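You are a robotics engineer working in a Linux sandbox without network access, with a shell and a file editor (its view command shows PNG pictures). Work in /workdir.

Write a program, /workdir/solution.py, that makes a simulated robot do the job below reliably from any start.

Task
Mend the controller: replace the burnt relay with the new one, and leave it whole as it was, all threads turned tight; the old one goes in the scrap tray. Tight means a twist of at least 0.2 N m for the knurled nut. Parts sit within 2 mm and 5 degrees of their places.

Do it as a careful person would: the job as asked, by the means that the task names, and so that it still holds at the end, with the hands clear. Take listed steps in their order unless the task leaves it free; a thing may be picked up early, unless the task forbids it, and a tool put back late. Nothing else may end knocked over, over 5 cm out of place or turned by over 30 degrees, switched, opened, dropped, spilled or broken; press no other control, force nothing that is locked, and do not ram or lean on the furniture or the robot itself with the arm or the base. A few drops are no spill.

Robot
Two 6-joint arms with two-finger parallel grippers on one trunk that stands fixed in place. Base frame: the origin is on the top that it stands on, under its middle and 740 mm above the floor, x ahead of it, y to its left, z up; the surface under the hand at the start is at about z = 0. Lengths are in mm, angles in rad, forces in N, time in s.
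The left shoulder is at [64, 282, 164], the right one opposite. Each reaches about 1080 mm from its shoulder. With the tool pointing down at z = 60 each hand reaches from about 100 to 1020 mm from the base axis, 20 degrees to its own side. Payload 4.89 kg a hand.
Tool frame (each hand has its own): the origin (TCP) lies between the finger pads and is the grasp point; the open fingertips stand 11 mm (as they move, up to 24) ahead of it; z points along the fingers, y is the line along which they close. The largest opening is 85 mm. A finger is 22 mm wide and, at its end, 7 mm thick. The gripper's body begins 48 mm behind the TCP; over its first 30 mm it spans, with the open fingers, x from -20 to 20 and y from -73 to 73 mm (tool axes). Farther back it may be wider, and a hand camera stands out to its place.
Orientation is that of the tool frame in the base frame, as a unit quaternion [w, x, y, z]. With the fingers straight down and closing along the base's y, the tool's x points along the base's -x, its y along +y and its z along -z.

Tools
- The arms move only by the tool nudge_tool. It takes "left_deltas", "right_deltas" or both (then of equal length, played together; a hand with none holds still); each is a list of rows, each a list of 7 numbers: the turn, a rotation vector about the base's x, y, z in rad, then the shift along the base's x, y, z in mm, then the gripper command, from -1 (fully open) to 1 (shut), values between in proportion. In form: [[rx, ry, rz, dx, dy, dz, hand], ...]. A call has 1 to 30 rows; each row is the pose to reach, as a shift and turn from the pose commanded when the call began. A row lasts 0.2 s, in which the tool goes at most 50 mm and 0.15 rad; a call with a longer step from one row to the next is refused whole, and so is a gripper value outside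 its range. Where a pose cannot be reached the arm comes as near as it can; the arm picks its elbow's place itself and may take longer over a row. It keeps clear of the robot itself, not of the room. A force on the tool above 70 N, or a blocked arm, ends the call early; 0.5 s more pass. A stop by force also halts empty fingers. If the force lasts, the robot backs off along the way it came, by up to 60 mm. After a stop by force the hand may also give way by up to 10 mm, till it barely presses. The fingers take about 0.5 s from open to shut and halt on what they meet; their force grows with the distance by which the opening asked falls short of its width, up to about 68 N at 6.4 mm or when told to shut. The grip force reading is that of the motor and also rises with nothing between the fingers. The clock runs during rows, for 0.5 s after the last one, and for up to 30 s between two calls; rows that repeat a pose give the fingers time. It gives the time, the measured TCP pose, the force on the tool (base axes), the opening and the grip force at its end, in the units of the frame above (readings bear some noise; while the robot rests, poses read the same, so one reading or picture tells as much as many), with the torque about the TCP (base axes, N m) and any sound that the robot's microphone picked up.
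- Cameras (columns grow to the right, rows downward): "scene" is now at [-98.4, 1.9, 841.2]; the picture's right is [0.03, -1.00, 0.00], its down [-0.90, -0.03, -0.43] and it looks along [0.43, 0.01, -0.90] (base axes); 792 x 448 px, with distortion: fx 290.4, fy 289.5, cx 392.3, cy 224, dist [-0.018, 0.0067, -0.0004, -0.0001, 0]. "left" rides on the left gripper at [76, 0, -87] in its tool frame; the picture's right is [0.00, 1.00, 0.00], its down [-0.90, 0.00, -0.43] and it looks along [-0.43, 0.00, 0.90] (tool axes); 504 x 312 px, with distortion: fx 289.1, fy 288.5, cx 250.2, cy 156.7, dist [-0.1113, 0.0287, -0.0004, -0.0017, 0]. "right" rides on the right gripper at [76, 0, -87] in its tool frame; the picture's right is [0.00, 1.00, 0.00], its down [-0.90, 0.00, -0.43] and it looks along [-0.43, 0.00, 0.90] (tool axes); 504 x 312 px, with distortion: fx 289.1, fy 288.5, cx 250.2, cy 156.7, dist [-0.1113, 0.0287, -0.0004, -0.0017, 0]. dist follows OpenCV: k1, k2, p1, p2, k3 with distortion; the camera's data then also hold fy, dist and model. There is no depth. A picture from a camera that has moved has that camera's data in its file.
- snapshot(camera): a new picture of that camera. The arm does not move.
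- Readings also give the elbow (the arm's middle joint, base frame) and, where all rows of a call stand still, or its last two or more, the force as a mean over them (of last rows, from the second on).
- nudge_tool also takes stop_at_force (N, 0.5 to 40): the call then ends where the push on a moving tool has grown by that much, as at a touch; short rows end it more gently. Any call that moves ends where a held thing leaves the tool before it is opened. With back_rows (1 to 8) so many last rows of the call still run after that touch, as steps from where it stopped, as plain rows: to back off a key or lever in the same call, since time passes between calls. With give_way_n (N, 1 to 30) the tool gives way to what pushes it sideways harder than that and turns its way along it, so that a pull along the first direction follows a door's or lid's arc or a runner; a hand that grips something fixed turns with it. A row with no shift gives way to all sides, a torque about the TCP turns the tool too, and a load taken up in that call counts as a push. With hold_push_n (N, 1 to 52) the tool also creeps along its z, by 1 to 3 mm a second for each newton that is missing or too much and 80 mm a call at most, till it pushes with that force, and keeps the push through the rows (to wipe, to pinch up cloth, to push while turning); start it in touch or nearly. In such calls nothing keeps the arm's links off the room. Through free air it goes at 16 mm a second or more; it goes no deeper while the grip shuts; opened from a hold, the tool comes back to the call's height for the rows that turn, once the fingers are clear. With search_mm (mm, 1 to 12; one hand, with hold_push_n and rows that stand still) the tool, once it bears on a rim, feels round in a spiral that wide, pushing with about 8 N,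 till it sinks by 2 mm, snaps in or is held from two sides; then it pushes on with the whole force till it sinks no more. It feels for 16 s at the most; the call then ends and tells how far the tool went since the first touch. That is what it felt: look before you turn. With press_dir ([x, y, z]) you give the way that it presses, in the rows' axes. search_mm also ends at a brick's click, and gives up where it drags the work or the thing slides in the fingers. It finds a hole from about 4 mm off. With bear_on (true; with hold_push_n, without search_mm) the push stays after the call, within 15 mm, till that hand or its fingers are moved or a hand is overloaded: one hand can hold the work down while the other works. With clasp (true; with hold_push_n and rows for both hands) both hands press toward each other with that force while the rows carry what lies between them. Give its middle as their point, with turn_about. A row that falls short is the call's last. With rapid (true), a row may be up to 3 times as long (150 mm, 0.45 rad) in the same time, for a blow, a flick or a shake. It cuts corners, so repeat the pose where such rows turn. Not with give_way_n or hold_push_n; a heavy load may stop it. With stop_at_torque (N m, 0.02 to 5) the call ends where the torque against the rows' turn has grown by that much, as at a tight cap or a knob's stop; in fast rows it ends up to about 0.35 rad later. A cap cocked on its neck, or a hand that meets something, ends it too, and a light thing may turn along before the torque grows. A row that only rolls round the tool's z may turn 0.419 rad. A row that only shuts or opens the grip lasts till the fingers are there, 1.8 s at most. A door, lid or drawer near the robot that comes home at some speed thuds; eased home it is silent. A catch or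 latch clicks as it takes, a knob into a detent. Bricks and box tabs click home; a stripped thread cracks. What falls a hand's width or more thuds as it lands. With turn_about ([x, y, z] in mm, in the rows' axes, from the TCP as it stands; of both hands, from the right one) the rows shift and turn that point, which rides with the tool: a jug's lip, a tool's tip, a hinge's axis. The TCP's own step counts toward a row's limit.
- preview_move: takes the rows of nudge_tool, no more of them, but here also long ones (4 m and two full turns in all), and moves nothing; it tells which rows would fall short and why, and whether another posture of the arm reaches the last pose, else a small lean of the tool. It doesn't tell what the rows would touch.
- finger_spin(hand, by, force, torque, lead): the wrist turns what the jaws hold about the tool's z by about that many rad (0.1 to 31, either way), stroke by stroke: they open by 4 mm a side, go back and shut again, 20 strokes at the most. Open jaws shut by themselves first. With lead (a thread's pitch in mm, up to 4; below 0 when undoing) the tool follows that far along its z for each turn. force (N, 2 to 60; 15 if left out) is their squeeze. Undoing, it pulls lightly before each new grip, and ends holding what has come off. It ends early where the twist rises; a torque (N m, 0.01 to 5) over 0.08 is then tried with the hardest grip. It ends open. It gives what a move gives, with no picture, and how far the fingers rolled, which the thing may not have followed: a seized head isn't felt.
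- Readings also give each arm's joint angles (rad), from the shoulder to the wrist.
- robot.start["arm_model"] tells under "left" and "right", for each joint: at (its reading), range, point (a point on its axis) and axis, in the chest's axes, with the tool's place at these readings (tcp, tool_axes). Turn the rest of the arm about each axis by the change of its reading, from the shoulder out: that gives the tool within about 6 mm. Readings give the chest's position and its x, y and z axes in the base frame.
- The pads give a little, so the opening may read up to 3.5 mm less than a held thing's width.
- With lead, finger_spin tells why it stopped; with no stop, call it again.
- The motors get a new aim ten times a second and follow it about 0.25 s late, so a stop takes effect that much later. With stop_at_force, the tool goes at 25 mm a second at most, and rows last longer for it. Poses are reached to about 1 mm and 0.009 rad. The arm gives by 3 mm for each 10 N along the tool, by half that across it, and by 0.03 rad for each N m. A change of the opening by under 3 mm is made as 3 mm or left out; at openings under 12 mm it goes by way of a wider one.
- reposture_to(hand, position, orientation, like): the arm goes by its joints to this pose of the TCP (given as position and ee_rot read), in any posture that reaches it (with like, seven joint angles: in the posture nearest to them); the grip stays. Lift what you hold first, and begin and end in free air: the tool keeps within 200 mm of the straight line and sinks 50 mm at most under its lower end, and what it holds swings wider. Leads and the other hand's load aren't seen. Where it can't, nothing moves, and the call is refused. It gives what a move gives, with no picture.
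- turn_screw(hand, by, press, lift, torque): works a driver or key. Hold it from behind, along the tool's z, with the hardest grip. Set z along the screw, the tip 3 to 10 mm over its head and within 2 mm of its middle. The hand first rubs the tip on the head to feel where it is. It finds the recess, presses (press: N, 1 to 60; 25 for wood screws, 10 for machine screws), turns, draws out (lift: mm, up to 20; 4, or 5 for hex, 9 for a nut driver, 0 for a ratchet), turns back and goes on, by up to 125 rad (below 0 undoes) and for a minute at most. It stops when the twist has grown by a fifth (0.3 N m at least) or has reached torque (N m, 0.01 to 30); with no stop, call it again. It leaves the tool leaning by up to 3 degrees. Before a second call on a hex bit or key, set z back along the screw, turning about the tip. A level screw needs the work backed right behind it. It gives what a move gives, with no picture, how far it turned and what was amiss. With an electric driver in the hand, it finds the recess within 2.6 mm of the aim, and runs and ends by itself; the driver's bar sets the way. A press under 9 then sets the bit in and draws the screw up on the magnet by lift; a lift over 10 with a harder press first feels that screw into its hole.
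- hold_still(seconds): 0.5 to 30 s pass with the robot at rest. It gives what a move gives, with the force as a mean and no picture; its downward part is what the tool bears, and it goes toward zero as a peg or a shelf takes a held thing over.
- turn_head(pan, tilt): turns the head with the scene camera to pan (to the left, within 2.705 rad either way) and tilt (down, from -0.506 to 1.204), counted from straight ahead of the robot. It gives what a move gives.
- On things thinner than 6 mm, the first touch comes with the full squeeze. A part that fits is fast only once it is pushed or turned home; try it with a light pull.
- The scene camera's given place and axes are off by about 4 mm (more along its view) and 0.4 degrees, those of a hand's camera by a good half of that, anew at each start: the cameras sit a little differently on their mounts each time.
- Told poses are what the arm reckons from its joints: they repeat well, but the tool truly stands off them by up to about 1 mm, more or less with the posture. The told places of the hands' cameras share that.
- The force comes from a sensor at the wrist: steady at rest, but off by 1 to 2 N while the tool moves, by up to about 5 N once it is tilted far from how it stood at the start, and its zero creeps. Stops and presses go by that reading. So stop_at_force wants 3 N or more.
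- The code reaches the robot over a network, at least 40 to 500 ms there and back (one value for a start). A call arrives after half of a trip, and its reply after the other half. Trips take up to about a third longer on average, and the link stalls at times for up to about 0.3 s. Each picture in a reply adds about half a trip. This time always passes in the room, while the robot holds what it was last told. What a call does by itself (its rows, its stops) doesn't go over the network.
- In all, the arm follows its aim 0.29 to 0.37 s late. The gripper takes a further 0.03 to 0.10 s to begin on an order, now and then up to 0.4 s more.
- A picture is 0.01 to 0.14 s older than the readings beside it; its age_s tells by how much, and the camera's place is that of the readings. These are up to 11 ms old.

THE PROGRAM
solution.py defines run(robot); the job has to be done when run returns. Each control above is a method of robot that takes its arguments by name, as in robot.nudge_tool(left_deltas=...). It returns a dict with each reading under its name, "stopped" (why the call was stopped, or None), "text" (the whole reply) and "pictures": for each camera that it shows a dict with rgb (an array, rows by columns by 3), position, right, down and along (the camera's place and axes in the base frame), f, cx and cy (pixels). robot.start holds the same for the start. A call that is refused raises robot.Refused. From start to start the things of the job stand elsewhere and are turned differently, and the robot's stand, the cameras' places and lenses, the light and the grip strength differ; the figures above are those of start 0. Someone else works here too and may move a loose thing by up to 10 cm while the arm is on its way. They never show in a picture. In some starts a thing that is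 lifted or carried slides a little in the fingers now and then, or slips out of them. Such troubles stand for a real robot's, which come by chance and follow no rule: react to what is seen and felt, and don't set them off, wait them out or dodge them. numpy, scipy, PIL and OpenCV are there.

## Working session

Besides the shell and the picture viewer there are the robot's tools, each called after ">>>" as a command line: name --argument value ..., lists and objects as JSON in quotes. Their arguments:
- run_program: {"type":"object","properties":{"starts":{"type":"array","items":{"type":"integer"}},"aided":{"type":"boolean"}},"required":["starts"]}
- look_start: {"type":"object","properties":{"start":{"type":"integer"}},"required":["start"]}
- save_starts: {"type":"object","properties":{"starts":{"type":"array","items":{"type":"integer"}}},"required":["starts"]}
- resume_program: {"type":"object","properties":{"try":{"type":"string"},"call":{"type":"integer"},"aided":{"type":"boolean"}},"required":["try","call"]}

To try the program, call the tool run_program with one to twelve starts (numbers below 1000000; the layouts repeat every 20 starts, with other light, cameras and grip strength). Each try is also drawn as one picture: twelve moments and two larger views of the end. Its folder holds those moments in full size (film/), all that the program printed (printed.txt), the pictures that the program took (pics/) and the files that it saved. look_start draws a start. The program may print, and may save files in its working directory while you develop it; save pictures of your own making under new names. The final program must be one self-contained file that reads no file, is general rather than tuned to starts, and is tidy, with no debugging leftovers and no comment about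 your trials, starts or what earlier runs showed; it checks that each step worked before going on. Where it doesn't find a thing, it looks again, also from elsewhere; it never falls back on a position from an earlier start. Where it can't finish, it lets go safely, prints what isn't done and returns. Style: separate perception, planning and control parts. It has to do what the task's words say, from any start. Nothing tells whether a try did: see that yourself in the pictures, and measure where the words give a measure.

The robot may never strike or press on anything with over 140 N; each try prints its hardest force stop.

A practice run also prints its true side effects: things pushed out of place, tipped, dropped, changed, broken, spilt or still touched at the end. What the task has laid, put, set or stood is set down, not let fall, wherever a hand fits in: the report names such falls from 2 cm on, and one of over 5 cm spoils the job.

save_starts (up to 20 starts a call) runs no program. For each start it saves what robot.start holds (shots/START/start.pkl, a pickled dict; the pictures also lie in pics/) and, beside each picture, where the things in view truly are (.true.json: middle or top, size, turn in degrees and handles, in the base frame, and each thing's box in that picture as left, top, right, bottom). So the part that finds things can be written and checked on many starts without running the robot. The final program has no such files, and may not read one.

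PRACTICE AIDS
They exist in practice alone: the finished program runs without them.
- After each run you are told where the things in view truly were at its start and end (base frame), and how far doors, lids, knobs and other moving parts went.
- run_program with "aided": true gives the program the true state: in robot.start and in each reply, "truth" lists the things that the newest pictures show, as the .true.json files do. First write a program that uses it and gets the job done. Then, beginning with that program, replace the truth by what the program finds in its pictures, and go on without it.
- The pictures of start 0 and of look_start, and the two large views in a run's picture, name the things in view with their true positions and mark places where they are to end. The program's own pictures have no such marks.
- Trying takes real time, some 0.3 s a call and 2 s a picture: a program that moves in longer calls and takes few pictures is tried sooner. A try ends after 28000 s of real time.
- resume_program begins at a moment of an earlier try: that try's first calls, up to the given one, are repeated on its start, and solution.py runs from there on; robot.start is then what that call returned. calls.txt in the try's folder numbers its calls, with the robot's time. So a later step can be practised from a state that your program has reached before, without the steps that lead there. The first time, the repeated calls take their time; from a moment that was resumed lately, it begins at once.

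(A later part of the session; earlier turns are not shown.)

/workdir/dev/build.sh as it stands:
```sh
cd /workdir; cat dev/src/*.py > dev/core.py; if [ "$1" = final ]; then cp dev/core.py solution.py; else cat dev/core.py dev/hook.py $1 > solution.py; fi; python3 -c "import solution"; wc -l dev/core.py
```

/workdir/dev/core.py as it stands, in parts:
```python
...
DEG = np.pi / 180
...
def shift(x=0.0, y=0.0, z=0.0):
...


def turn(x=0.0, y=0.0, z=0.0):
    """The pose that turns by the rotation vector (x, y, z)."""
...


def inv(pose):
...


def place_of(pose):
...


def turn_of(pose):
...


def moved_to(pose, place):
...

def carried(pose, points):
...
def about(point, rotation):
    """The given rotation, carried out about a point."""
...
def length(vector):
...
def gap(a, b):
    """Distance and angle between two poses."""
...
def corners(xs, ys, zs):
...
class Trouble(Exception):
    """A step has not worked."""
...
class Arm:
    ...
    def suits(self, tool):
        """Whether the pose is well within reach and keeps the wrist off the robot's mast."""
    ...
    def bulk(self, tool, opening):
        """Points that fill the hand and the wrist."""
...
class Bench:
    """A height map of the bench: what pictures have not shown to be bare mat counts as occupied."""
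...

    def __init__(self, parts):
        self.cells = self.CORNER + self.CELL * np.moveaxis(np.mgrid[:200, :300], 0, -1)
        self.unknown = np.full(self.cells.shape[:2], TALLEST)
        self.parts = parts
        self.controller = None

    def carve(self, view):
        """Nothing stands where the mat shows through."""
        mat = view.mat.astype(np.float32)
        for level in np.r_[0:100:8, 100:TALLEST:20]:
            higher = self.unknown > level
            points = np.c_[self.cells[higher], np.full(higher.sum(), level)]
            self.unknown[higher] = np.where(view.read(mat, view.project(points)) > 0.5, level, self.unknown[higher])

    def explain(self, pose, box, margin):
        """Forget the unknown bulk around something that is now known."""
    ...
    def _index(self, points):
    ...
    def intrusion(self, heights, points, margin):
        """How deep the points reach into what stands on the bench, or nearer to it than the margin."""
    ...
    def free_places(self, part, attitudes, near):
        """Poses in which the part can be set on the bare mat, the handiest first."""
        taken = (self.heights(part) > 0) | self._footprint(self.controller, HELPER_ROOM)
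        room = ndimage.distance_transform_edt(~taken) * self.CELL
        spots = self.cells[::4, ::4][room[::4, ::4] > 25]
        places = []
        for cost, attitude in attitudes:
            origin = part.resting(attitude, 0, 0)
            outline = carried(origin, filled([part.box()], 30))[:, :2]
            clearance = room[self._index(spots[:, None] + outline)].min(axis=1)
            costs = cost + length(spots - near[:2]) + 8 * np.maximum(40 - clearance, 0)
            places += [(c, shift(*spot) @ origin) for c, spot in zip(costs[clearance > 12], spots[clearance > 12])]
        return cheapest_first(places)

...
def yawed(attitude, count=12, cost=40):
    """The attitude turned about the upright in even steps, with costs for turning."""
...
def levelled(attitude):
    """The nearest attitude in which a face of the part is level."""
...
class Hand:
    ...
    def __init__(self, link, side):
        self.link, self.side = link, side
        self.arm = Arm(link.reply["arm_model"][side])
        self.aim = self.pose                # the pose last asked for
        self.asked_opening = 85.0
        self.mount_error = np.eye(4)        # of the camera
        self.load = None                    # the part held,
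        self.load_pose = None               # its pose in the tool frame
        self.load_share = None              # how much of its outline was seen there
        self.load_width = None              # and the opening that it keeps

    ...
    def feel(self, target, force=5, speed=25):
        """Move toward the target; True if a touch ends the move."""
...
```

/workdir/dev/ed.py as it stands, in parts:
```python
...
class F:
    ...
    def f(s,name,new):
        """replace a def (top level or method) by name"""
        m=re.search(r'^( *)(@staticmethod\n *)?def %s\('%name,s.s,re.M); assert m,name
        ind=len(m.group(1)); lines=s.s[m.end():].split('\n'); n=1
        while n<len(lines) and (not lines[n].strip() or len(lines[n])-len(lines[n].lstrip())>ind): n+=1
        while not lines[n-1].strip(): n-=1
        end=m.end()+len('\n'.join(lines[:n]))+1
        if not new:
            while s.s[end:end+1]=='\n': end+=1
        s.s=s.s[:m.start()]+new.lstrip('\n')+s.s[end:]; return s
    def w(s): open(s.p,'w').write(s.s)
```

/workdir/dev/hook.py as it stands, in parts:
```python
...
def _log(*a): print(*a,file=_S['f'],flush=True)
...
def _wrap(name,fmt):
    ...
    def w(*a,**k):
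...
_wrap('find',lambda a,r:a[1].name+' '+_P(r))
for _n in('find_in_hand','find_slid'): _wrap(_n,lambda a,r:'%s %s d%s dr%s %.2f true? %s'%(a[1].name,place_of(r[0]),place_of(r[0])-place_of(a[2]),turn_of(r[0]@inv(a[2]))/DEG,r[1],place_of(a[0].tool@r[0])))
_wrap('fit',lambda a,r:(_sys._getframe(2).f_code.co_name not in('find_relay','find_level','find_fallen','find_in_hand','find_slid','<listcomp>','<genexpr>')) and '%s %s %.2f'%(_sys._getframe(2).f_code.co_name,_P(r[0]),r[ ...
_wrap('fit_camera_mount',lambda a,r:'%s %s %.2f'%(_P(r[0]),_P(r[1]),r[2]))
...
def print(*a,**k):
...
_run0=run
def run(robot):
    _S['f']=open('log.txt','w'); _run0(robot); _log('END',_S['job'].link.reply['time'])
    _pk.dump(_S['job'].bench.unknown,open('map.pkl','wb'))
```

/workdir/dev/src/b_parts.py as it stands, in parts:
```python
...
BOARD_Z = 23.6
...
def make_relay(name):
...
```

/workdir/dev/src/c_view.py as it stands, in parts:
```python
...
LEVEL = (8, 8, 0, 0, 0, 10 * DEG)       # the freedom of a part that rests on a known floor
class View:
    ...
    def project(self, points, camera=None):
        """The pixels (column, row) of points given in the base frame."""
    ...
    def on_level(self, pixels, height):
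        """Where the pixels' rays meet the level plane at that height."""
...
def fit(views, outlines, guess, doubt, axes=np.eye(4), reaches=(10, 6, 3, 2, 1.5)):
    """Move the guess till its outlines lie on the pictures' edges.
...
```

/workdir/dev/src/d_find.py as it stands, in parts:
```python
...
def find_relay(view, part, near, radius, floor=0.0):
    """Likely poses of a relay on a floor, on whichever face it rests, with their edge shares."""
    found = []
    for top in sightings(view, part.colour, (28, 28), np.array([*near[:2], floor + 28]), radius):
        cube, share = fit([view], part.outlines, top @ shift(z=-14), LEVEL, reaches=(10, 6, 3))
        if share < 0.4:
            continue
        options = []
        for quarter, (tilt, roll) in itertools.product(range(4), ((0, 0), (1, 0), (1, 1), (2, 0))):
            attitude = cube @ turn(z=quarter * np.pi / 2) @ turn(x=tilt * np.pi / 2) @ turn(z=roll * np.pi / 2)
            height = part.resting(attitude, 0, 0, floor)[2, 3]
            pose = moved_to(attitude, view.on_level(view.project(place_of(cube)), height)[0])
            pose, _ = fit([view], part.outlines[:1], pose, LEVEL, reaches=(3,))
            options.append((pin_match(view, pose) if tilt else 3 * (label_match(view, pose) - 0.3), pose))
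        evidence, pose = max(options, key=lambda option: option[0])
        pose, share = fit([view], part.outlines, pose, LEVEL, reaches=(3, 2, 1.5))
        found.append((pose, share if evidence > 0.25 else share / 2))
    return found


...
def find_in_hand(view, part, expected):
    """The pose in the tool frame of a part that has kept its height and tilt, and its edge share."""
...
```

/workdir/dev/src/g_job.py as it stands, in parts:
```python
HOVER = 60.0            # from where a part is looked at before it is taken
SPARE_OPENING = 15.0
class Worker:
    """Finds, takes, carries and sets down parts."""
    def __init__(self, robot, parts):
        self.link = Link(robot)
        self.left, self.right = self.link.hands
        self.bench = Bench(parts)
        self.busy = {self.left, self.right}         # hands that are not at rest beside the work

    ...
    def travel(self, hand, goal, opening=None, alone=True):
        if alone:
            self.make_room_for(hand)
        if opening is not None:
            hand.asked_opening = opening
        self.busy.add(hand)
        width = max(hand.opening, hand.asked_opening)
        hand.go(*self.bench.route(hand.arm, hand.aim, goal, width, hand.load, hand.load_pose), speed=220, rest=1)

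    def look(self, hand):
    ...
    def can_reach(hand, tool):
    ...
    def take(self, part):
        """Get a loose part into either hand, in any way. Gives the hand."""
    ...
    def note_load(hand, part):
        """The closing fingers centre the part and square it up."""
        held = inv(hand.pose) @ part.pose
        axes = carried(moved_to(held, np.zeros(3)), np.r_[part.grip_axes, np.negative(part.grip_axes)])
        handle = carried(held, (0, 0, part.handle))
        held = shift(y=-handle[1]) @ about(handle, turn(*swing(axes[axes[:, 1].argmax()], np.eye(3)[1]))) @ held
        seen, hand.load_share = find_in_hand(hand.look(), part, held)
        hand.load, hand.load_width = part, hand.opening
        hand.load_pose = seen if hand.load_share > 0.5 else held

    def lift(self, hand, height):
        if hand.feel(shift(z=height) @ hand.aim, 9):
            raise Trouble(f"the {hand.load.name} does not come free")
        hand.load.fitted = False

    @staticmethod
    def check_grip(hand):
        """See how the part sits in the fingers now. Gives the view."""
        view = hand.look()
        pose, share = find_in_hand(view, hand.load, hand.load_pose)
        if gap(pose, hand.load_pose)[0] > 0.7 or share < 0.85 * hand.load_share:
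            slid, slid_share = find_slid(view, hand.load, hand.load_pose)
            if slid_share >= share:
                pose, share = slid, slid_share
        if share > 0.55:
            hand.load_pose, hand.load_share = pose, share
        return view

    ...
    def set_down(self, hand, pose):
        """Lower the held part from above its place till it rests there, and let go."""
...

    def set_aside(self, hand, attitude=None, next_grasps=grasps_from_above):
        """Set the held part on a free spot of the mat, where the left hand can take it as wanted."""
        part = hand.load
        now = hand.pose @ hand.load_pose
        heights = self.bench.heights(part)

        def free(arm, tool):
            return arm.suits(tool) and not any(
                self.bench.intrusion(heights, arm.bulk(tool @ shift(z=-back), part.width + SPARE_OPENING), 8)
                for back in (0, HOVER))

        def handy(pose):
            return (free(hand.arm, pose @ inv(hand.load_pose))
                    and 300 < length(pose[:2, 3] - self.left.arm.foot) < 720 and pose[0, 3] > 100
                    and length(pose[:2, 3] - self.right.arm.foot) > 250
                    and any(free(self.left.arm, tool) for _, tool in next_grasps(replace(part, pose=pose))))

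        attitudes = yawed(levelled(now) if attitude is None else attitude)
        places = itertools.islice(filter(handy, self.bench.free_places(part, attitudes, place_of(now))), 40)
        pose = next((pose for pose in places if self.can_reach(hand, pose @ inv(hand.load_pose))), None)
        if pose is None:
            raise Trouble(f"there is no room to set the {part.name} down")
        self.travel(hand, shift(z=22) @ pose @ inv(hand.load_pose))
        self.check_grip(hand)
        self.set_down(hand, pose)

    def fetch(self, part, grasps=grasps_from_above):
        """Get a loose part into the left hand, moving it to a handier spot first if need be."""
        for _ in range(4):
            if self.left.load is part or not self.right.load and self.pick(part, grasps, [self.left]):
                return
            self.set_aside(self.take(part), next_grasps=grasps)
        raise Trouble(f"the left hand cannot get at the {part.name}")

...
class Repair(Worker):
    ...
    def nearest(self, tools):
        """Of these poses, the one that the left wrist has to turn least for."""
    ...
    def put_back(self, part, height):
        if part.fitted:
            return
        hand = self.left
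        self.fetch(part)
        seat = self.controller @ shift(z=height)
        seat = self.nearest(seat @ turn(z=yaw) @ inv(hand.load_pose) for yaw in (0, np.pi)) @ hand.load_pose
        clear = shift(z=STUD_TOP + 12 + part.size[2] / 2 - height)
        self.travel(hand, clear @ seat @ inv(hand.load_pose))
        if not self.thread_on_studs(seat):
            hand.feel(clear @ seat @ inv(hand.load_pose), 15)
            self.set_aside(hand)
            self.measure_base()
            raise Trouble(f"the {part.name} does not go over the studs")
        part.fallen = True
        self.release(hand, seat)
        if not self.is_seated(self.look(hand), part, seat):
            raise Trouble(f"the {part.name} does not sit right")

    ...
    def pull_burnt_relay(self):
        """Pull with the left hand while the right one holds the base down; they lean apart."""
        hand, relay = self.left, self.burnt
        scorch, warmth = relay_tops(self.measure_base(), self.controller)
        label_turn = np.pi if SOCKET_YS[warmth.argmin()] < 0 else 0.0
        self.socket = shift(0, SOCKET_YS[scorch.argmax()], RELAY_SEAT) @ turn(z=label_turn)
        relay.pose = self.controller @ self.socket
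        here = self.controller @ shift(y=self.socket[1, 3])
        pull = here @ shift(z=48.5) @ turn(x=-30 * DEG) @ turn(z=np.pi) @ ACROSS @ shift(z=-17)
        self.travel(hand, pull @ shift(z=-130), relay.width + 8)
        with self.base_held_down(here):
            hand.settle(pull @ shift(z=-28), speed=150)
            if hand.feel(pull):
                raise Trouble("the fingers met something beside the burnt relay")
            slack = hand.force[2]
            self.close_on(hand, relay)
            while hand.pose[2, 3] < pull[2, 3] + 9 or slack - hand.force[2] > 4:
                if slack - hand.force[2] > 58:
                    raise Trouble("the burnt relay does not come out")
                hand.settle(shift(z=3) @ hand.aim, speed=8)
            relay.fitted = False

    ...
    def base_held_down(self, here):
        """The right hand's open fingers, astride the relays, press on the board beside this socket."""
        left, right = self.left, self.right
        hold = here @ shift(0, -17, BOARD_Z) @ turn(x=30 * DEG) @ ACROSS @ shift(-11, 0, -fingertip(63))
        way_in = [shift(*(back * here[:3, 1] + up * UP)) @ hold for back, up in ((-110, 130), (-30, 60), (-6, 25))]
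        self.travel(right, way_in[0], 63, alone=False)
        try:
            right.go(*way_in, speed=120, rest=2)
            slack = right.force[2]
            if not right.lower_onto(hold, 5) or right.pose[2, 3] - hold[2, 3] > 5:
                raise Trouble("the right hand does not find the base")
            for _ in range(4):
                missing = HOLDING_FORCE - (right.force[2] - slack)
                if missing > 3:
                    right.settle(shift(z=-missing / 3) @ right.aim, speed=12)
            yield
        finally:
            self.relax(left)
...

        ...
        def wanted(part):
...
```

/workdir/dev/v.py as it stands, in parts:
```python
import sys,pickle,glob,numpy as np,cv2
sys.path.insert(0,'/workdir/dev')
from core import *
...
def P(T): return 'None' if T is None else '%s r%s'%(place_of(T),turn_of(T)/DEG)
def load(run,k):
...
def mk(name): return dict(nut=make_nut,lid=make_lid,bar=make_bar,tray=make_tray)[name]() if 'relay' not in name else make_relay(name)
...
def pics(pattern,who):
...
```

```bash
cd /workdir && cat > /tmp/p.py <<'E'
import sys; sys.path.insert(0,'/workdir/dev')
from ed import *
d=F('d')
d.f('find_in_hand','''
def find_gripped(view, part, expected):
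    """The tool-frame pose and edge share of a part that is gripped but still rests where it lay."""
    pose, share = fit([view], part.outlines, view.tool @ expected, (0.2, 0.2, 0, 0, 0, 0.1 * DEG),
                      reaches=(4, 3, 2, 1.5))
    return (inv(view.tool) @ pose if share > 0.5 else expected), share
''')
d.f('find_slid','''
def find_carried(view, part, expected):
    """The tool-frame pose of a carried part: its weight may have drawn it down, a touch turned it."""
    def best(guesses, doubt, axes):
        return max((fit([view], part.outlines, guess, doubt, axes, (6, 4, 2, 1.5)) for guess in guesses),
                   key=lambda entry: entry[1])

    known = view.tool @ expected
    pose, share = best([shift(z=-z) @ known for z in (0, 4, 8, 12)], (0.02, 0.02, 3, 0, 0, 0), np.eye(4))
    if share < 0.75:
        guesses = [view.tool @ shift(x, 0, z) @ about((0, 0, 18), turn(y=tilt * DEG)) @ expected
                   for x, z, tilt in corners((0, -5, 5), (0, 5), (0, -10, 10))]
        turned, turned_share = best(guesses, (0.5, 0.05, 0.5, 0, 3 * DEG, 0), view.tool)
        if turned_share > max(share + 0.25, 0.75):
            pose, share = turned, turned_share
    return inv(view.tool) @ pose if share > 0.45 else expected
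''')
d.r('''        cube, share = fit([view], part.outlines, top @ shift(z=-14), LEVEL, reaches=(10, 6, 3))
        if share < 0.4:
''','''        middle = view.project(place_of(top))
        guesses = [moved_to(top @ turn(z=yaw * DEG), view.on_level(middle, floor + height)[0])
                   for height in (14, 21) for yaw in (0, -30, 30)]
        cube, share = max((fit([view], part.outlines[:1], guess, LEVEL, reaches=(12, 8, 5, 3)) for guess in guesses),
                          key=lambda entry: entry[1])
        if share < 0.4:
''')
d.w()
f=F('f'); f.r('        self.load_share = None              # how much of its outline was seen there\n',''); f.w()
g=F('g')
g.r('''        seen, hand.load_share = find_in_hand(hand.look(), part, held)
        hand.load, hand.load_width = part, hand.opening
        hand.load_pose = seen if hand.load_share > 0.5 else held
''','''        hand.load_pose, _ = find_gripped(hand.look(), part, held)
        hand.load, hand.load_width = part, hand.opening
''')
g.f('check_grip','''
    @staticmethod
    def check_grip(hand):
        """See how the part sits in the fingers now. Gives the view."""
        view = hand.look()
        hand.load_pose = find_carried(view, hand.load, hand.load_pose)
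        return view
''')
g.r('''        seat = self.nearest(seat @ turn(z=yaw) @ inv(hand.load_pose) for yaw in (0, np.pi)) @ hand.load_pose
''','')
g.r('shift(z=48.5) @ turn(x=-30 * DEG)','shift(0, 2.5, 48.5) @ turn(x=-21 * DEG)').r('shift(0, -17, BOARD_Z) @ turn(x=30 * DEG)','shift(0, -16, BOARD_Z) @ turn(x=34 * DEG)')
g.r('speed=220, rest=1)','\n                speed=120 if hand.load else 220, rest=1)'); g.s=g.s.replace(', \n',',\n')
g.r('hand.feel(shift(z=height) @ hand.aim, 9)','hand.feel(shift(z=height) @ hand.aim, 6)')
g.f('set_aside','''
    def set_aside(self, hand, attitude=None, next_grasps=grasps_from_above):
        """Set the held part on a free spot of the mat, where the left hand can take it as wanted."""
        part = hand.load
        now = hand.pose @ hand.load_pose
        heights = self.bench.heights(part)

        def free(arm, tool):
            return arm.suits(tool) and not any(
                self.bench.intrusion(heights, arm.bulk(tool @ shift(z=-back), part.width + SPARE_OPENING), 8) > 2
                for back in (0, HOVER))

        attitudes = yawed(levelled(now) if attitude is None else attitude)
        refused = []
        for pose in self.bench.free_places(part, attitudes, place_of(now)):
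            tool = pose @ inv(hand.load_pose)
            if (sum(gap(pose, other)[0] < 50 for other in refused) < 3 and free(hand.arm, tool)
                    and any(free(self.left.arm, grasp) for _, grasp in next_grasps(replace(part, pose=pose)))):
                if self.can_reach(hand, tool):
                    self.travel(hand, shift(z=22) @ tool)
                    self.check_grip(hand)
                    return self.set_down(hand, pose)
                refused.append(pose)
        raise Trouble(f"there is no room to set the {part.name} down")
''')
g.r('''            self.set_aside(self.take(part), next_grasps=grasps)''','''            self.bench.avoid(part.pose)
            self.set_aside(self.take(part), next_grasps=grasps)''')
g.r('self.bench = Bench(parts)','self.bench = Bench(parts, self.left.arm.foot, self.right.arm.foot)')
g.w()
e=F('e')
e.r('''    def __init__(self, parts):''','''    def __init__(self, parts, left_foot, right_foot):''')
e.r('''        self.controller = None

''','''        self.controller = None
        # what it costs to put something down in a cell: the hands are cramped close to the robot
        self.awkward = sum(12 * np.maximum(radius - length(self.cells - middle), 0)
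                           for middle, radius in ((left_foot, 315), (right_foot, 335), ((0, 0), 205)))
        self.awkward += 12 * np.maximum(110 - self.cells[..., 0], 0)

    def avoid(self, pose):
        """Note that a part could not be taken from here."""
        self.awkward += 400 * (length(self.cells - pose[:2, 3]) < 50)

''')
e.r('''costs = cost + length(spots - near[:2]) + 8 * np.maximum(40 - clearance, 0)''','''costs = (cost + length(spots - near[:2]) + 8 * np.maximum(40 - clearance, 0)
                     + self.awkward[self._index(spots)])''')
e.w()
h=F('/workdir/dev/hook.py')
import re
h.s=re.sub(r"for _n in\('find_in_hand'.*\n","""_wrap('find_gripped',lambda a,r:'%s %s d%s %.2f'%(a[1].name,place_of(r[0]),place_of(r[0])-place_of(a[2]),r[1]))
_wrap('find_carried',lambda a,r:'%s d%s dr%s at %s'%(a[1].name,place_of(r)-place_of(a[2]),turn_of(r@inv(a[2]))/DEG,place_of(a[0].tool@r)))
class _R:
    def __init__(s,r): s._r=r
    def __getattr__(s,n): return getattr(s._r,n)
    def preview_move(s,**k):
        try: r=s._r.preview_move(**k)
        except s._r.Refused as e: _log('  PREVIEW refused',str(e)[:150]); raise
        if 'fall short' in r['text']: _log('  PREVIEW',len(list(k.values())[0]),np.array(list(k.values())[0][-1]),r['text'][:200].replace('\\\\n',' '))
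        return r
""",h.s)
h.r("'find_in_hand','find_slid',","'find_gripped','find_carried',").r("_run0(robot)","_run0(_R(robot))")
h.w()
E
python3 /tmp/p.py && bash dev/build.sh; cd dev; cat > t9.py <<'E'
from v import *
import collections,time
# relay finder on all pick views
bad=0;n=0;t0=time.time();sh=[]
for run,k,v in pics('02[23]_start*','look<look<pick'):
    for name,pose,fitted,_ in v.d['parts']:
        if name=='new relay' and gap(pose,v.tool)[0]<95 and gap(pose,v.tool@shift(z=80))[0]<15:
            if run=='023_start0' and k>45 or run=='023_start10' and k>50: continue
            f=find_relay(v,make_relay('n'),place_of(pose),130); n+=1
            b=max(f,key=lambda e:e[1]) if f else (None,0); sh.append(b[1])
            if b[1]<0.7 or gap(b[0],pose)[1]>0.3: print(run,k,P(b[0]),'%.2f'%b[1],'was',P(pose))
print(n,np.median(sh),(time.time()-t0)/n)
E_=collections.defaultdict(list)
for log in sorted(glob.glob('/workdir/runs/02[23]*/log.txt')):
    lp=None; fs=sorted(glob.glob(log[:-7]+'v*.pkl'))[:70]; D=[pickle.load(open(f,'rb')) for f in fs]
    for i,(f,d) in enumerate(zip(fs,D)):
        if 'note_load' in d['who']:
            name,pose=min([(n,p) for n,p,_,_ in d['parts'] if p is not None and n!='tray'],key=lambda e:length(carried(e[1],(0,0,mk(e[0]).handle))-carried(d['tool'],(0,0,19))))
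            class H: pass
            h=H(); h.pose=d['tool']; h.opening=0; h.look=lambda:load(f,None); p=mk(name); p.pose=pose; Worker.note_load(h,p); lp=h.load_pose
        elif d['load'] and d['load']==p.name:
            r=find_carried(load(f,None),p,lp); e=place_of(r)-place_of(lp); E_[p.name].append(e)
            if length(e)>1.8 or gap(r,lp)[1]>0.01: print(f[14:],p.name,e,turn_of(r@inv(lp))/DEG)
for k,e in E_.items(): print(k,len(e),np.median(e,0),np.median(np.abs(e),0))
E
python3 t9.py
```

```text
1623 dev/core.py
022_start1 33 [391.  -97.8  21. ] r[  -0.    -0.  -168.3] 0.97 was [390.2 -99.5  21.6] r[ 0.  -0.  11.3]
022_start3 33 [449.7 -39.8  21. ] r[  0.   0. -84.] 0.90 was [450.  -39.8  21.1] r[-0.3  0.2 96. ]
022_start4 28 [570.3 521.   21. ] r[  0.    0.  148.1] 1.00 was [570.2 520.4  21.7] r[  0.3   0.1 -31.9]
023_start0 29 [150.3  80.4  21. ] r[ 0.   0.  -6.1] 0.97 was [150.  80.  21.] r[ -0.    0.  174.4]
023_start10 32 [ 189.4 -198.7   21. ] r[  0.    0.  171.5] 0.83 was [ 190. -200.   21.] r[-0.   0.  -8.4]
023_start11 32 [369.3 398.7  21. ] r[  0.    0.  -18.6] 1.00 was [370. 400.  21.] r[  0.   -0.  161.8]
023_start13 32 [469.8 -60.8  21. ] r[  -0.    -0.  -156.2] 0.95 was [470. -60.  21.] r[ 0.   0.  24.2]
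023_start13 34 [425.3 -47.9  14. ] r[88.8 17.4 17.4] 0.75 was [469.8 -60.8  21. ] r[  -0.    -0.  -156.2]
023_start13 42 [471.  -80.4  21. ] r[  -0.    -0.  -156.4] 0.97 was [470. -80.  21.] r[-0.  -0.  22.9]
023_start17 32 [368.5 379.5  21. ] r[  0.   0. -35.] 1.00 was [370. 380.  21.] r[  0.   -0.  145.2]
023_start2 30 [350.  320.6  21. ] r[  0.    0.  -28.3] 1.00 was [350. 320.  21.] r[  0.   -0.  152.1]
023_start5 29 [349.2 318.7  21. ] r[  0.    0.  -33.9] 0.98 was [350. 320.  21.] r[ -0.    0.  145.4]
023_start6 41 [389.1  92.3  14. ] r[ 10.8 122.  122. ] 0.39 was [390. 100.  14.] r[  9.2 122.8 122.8]
023_start6 48 [449.8 179.8  21. ] r[  0.    0.  -39.3] 1.00 was [450. 180.  21.] r[  0.   -0.  141.1]
023_start7 38 [429.9 177.7  21. ] r[0.  0.  5.7] 0.97 was [430. 180.  21.] r[  -0.    -0.  -174.5]
023_start8 32 [351.1 337.9  21. ] r[0.  0.  8.5] 0.83 was [350. 340.  21.] r[  -0.    -0.  -171.2]
023_start9 32 [369.1 338.3  21. ] r[  0.   0. -42.] 1.00 was [370. 340.  21.] r[ -0.    0.  139.5]
61 0.9661016949152542 0.20706989335232093
022_start0/v017.pkl lid [-0.  -0.1  6.1] [ 0.  0. -0.]
022_start1/v039.pkl new relay [-1.7  0.1  2.3] [ 0.  -0.5 -0. ]
022_start4/v023.pkl burnt relay [ 1.7 -0.   2.9] [-0.  0. -0.]
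022_start4/v030.pkl new relay [-1.2 -0.   1.8] [-0.  -1.2  0. ]
022_start4/v034.pkl bar [0.  0.1 2.9] [ 0.  0. -0.]
022_start4/v035.pkl bar [-0.8 -0.1  1.1] [ 0.  -4.4  0. ]
023_start10/v021.pkl bar [ 0.5 -0.2 -0.2] [0.  0.9 0. ]
023_start10/v027.pkl new relay [-1.8  0.   2.2] [-0.   0.6 -0. ]
023_start10/v034.pkl new relay [-2.   0.1  2.1] [-0.   1.2 -0. ]
023_start10/v037.pkl new relay [-1.7  0.1  1.8] [ 0.   1.5 -0. ]
023_start10/v040.pkl new relay [-2.7 -0.1  2.3] [-0.   1.1  0. ]
023_start10/v043.pkl new relay [-2.5  0.   2.5] [-0.  -1.3  0. ]
023_start10/v047.pkl new relay [-1.5  0.1  1.9] [0.  1.1 0. ]
023_start10/v050.pkl new relay [-2.1  0.1  2.2] [-0.   1.2 -0. ]
023_start10/v053.pkl new relay [-1.4 -0.2  1.4] [-0.   1.7 -0. ]
023_start10/v056.pkl new relay [-1.7  0.1  1.8] [-0.   1.2 -0. ]
023_start10/v060.pkl new relay [-2.   0.2  2.1] [0.  1.6 0. ]
023_start10/v063.pkl new relay [-1.6 -0.1  1.7] [0.  1.4 0. ]
023_start10/v066.pkl new relay [-2.1  0.   2.3] [ 0.  -1.3  0. ]
023_start10/v069.pkl new relay [-2.7  0.1  2.9] [-0.  -1.2 -0. ]
023_start11/v012.pkl nut [-0.   0.  -0.4] [-0. -3.  0.]
023_start11/v021.pkl bar [0.5 0.2 0.2] [ 0.  1. -0.]
023_start13/v012.pkl nut [ 0.7 -0.1  0.5] [0.  2.7 0. ]
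023_start13/v027.pkl new relay [-1.5 -0.1  2.2] [ 0.  -0.9  0. ]
023_start13/v037.pkl new relay [-1.9 -0.1  1.9] [ 0.  -1.1  0. ]
023_start13/v044.pkl new relay [-1.6 -0.   2.2] [ 0.  -0.6  0. ]
023_start14/v012.pkl nut [ 0.   0.  -2.6] [ 0. -0. -0.]
023_start17/v027.pkl new relay [-1.9 -0.1  2.3] [ 0.  -1.1 -0. ]
023_start17/v034.pkl new relay [-1.6 -0.   2.6] [ 0.  -0.6  0. ]
023_start2/v032.pkl new relay [-1.6 -0.1  2. ] [-0.  -0.8  0. ]
023_start5/v021.pkl bar [-0.3  0.5  0.6] [0. 1. 0.]
023_start5/v024.pkl burnt relay [-2.7  0.1  2.7] [-0.  -0.4  0. ]
023_start5/v031.pkl new relay [-2.2 -0.   2.1] [-0.  -0.3 -0. ]
023_start5/v034.pkl new relay [-2.2  0.   2.3] [-0.  -0.4  0. ]
023_start5/v041.pkl bar [-0.   0.1  2.9] [0. 0. 0.]
023_start5/v044.pkl bar [-0.1 -0.   2.2] [-0. -0. -0.]
023_start5/v065.pkl bar [-0.1  0.   2.4] [0. 0. 0.]
023_start5/v068.pkl bar [-0.   0.   2.2] [ 0. -0.  0.]
023_start6/v043.pkl new relay [-1.1 -0.1  1.9] [-0.  -1.1  0. ]
023_start6/v050.pkl new relay [-1.9 -0.1  2.3] [-0.  -0.5  0. ]
023_start6/v056.pkl bar [-0.  -0.3  0.3] [-0. -3.  0.]
023_start6/v057.pkl bar [-0.1 -0.1  2.3] [ 0. -0. -0.]
023_start7/v027.pkl new relay [-2.9  0.1  3.2] [0.  2.2 0. ]
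023_start7/v030.pkl new relay [-1.9  0.   1.8] [-0. -1. -0.]
023_start7/v033.pkl new relay [-1.4  0.1  1.5] [-0. -1. -0.]
023_start7/v040.pkl new relay [-2.3 -0.   2.5] [ 0.  -0.6 -0. ]
023_start7/v045.pkl bar [-0.3  0.4  1.2] [ 0. -1.  0.]
023_start8/v039.pkl bar [0.2 0.1 0.3] [-0.  -2.5 -0. ]
023_start9/v024.pkl burnt relay [-2.1  0.   2.1] [-0.  -0.2  0. ]
023_start9/v034.pkl new relay [-1.2 -0.1  5.5] [ 0.  -1.3 -0. ]
nut 57 [ 0. -0.  0.] [0.  0.  0.3]
lid 27 [ 0.  -0.  -0.2] [0.  0.1 0.3]
bar 46 [-0.  -0.   0.1] [0.  0.1 0.5]
burnt relay 16 [-0.2 -0.  -0.2] [0.2 0.  0.3]
new relay 57 [-1.2 -0.   1.5] [1.2 0.  1.5]
```

```bash
cd /workdir && ls && ls dev dev/src && wc -l dev/src/* && cat dev/build.sh && cat dev/hook.py
```

```text
dev
pics
runs
shots
solution.py
start0
tmp
dev:
L
S
base.py
build.sh
core.py
e1.py
e10.py
e11.py
e12.py
e13.py
e2.py
e3.py
e4.py
e5.py
e6.py
e7.py
e8.py
e9.py
ed.py
g1.py
hook.py
masks.py
mont.py
out.png
pr.sh
rect.py
showmap.py
src
t1.py
t2.py
t3.py
t4.py
t5.py
t6.py
t7.py
t8.py
t9.py
v.py
x1.py

dev/src:
a_head.py
b_parts.py
c_view.py
d_find.py
e_plan.py
f_control.py
g_job.py
  105 dev/src/a_head.py
  100 dev/src/b_parts.py
  183 dev/src/c_view.py
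  161 dev/src/d_find.py
  229 dev/src/e_plan.py
  145 dev/src/f_control.py
  700 dev/src/g_job.py
 1623 total
cd /workdir; cat dev/src/*.py > dev/core.py; if [ "$1" = final ]; then cp dev/core.py solution.py; else cat dev/core.py dev/hook.py $1 > solution.py; fi; python3 -c "import solution"; wc -l dev/core.py


# ---------------- dev hook ----------------
import pickle as _pk, sys as _sys, traceback as _tb, time as _time
np.set_printoptions(precision=1,suppress=True,linewidth=250)
_S=dict(n=0,f=None,truth=None,k=0,job=None)
def _log(*a): print(*a,file=_S['f'],flush=True)
def _who():
    f=_sys._getframe(2); o=[]
    while f:
        if f.f_code.co_name not in('call','play','move','go','<genexpr>','<lambda>','attempt','run','_call','_pic','w') and f.f_globals is globals(): o.append(f.f_code.co_name)
        f=f.f_back
    return '<'.join(o[:3])
def _P(T): return 'None' if T is None else '%s r%s'%(place_of(T),turn_of(T)/DEG)
_call0=Link.call
def _call(self,name,**a):
    try: return _call0(self,name,**a)
    finally:
        r=self.reply; h=self.hands[0 if 'left_deltas' in a or a.get('hand')=='left' else 1]
        ex=[l for l in r['text'].split('\n') if not l.startswith(('time','left_','right_','chest','head pan')) and 'joints allow' not in l]
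        _log('C %.1f'%r['time'],_who(),h.side[0],place_of(h.pose),'e',place_of(h.pose)-place_of(h.aim),'F',h.force,'w',h.opening,' | '.join(ex)[:130])
Link.call=_call
_pic0=Link.picture
def _pic(self,camera):
    r=self.robot.snapshot(camera=camera); _S['k']+=1; _S['truth']=r.get('truth')
    h=self.hands[0 if camera!='right' else 1]; pic=r['pictures'][camera]
    _pk.dump(dict(pic={**pic,'rgb':None},png=cv2.imencode('.png',np.asarray(pic['rgb']))[1],tool=None if camera=='scene' else h.pose,opening=h.opening,err=None if camera=='scene' else h.mount_error,truth=r.get('truth'),who=_who(),load=h.load and h.load.name,load_pose=h.load_pose,controller=_S['job'].bench.controller,map=cv2.imencode('.png',_S['job'].bench.unknown.astype(np.uint16))[1],parts=[(p.name,p.pose,p.fitted,p.fallen) for p in _S['job'].bench.parts]),open('v%03d.pkl'%_S['k'],'wb'))
    _log('P v%03d'%_S['k'],camera,_who())
    tr=[t for t in r.get('truth') or [] if t['name'] not in('capacitor','heat sink','parts bin','leaflet','tray')]
    for t in tr:
        s=' '.join(str(v) for k,v in t.items() if k not in('size','box','boxes'))
        if s not in _S.setdefault('seen',set()): _S['seen'].add(s); _log('   T',s)
    return pic
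Link.picture=_pic
def _wrap(name,fmt):
    f=globals()[name]
    def w(*a,**k):
        r=f(*a,**k); s=fmt(a,r)
        if s: _log('  ',name,s)
        return r
    globals()[name]=w
_wrap('find',lambda a,r:a[1].name+' '+_P(r))
_wrap('find_gripped',lambda a,r:'%s %s d%s %.2f'%(a[1].name,place_of(r[0]),place_of(r[0])-place_of(a[2]),r[1]))
_wrap('find_carried',lambda a,r:'%s d%s dr%s at %s'%(a[1].name,place_of(r)-place_of(a[2]),turn_of(r@inv(a[2]))/DEG,place_of(a[0].tool@r)))
class _R:
    def __init__(s,r): s._r=r
    def __getattr__(s,n): return getattr(s._r,n)
    def preview_move(s,**k):
        try: r=s._r.preview_move(**k)
        except s._r.Refused as e: _log('  PREVIEW refused',str(e)[:150]); raise
        if 'fall short' in r['text']: _log('  PREVIEW',len(list(k.values())[0]),np.array(list(k.values())[0][-1]),r['text'][:200].replace('\n',' '))
        return r
_wrap('fit',lambda a,r:(_sys._getframe(2).f_code.co_name not in('find_relay','find_level','find_fallen','find_gripped','find_carried','<listcomp>','<genexpr>')) and '%s %s %.2f'%(_sys._getframe(2).f_code.co_name,_P(r[0]),r[1]))
_wrap('fit_camera_mount',lambda a,r:'%s %s %.2f'%(_P(r[0]),_P(r[1]),r[2]))
_wrap('relay_tops',lambda a,r:str(r))
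_att0=attempt
def attempt(job,step):
    _S['job']=job; _log('STEP',getattr(step,'func',step).__name__,job.link.reply['time'],'cpu %.0f'%_time.process_time()); return _att0(job,step)
import builtins as _b
def print(*a,**k):
    if 'file' in k: return _b.print(*a,**k)
    _log('PRINT',*a)
    if not a[0].startswith('Trying'): _b.print(a[0][:70])
_T0=Trouble.__init__
def _ti(self,*a): _log('TROUBLE',*a); _T0(self,*a)
Trouble.__init__=_ti
_run0=run
def run(robot):
    _S['f']=open('log.txt','w'); _run0(_R(robot)); _log('END',_S['job'].link.reply['time'])
    _pk.dump(_S['job'].bench.unknown,open('map.pkl','wb'))
```

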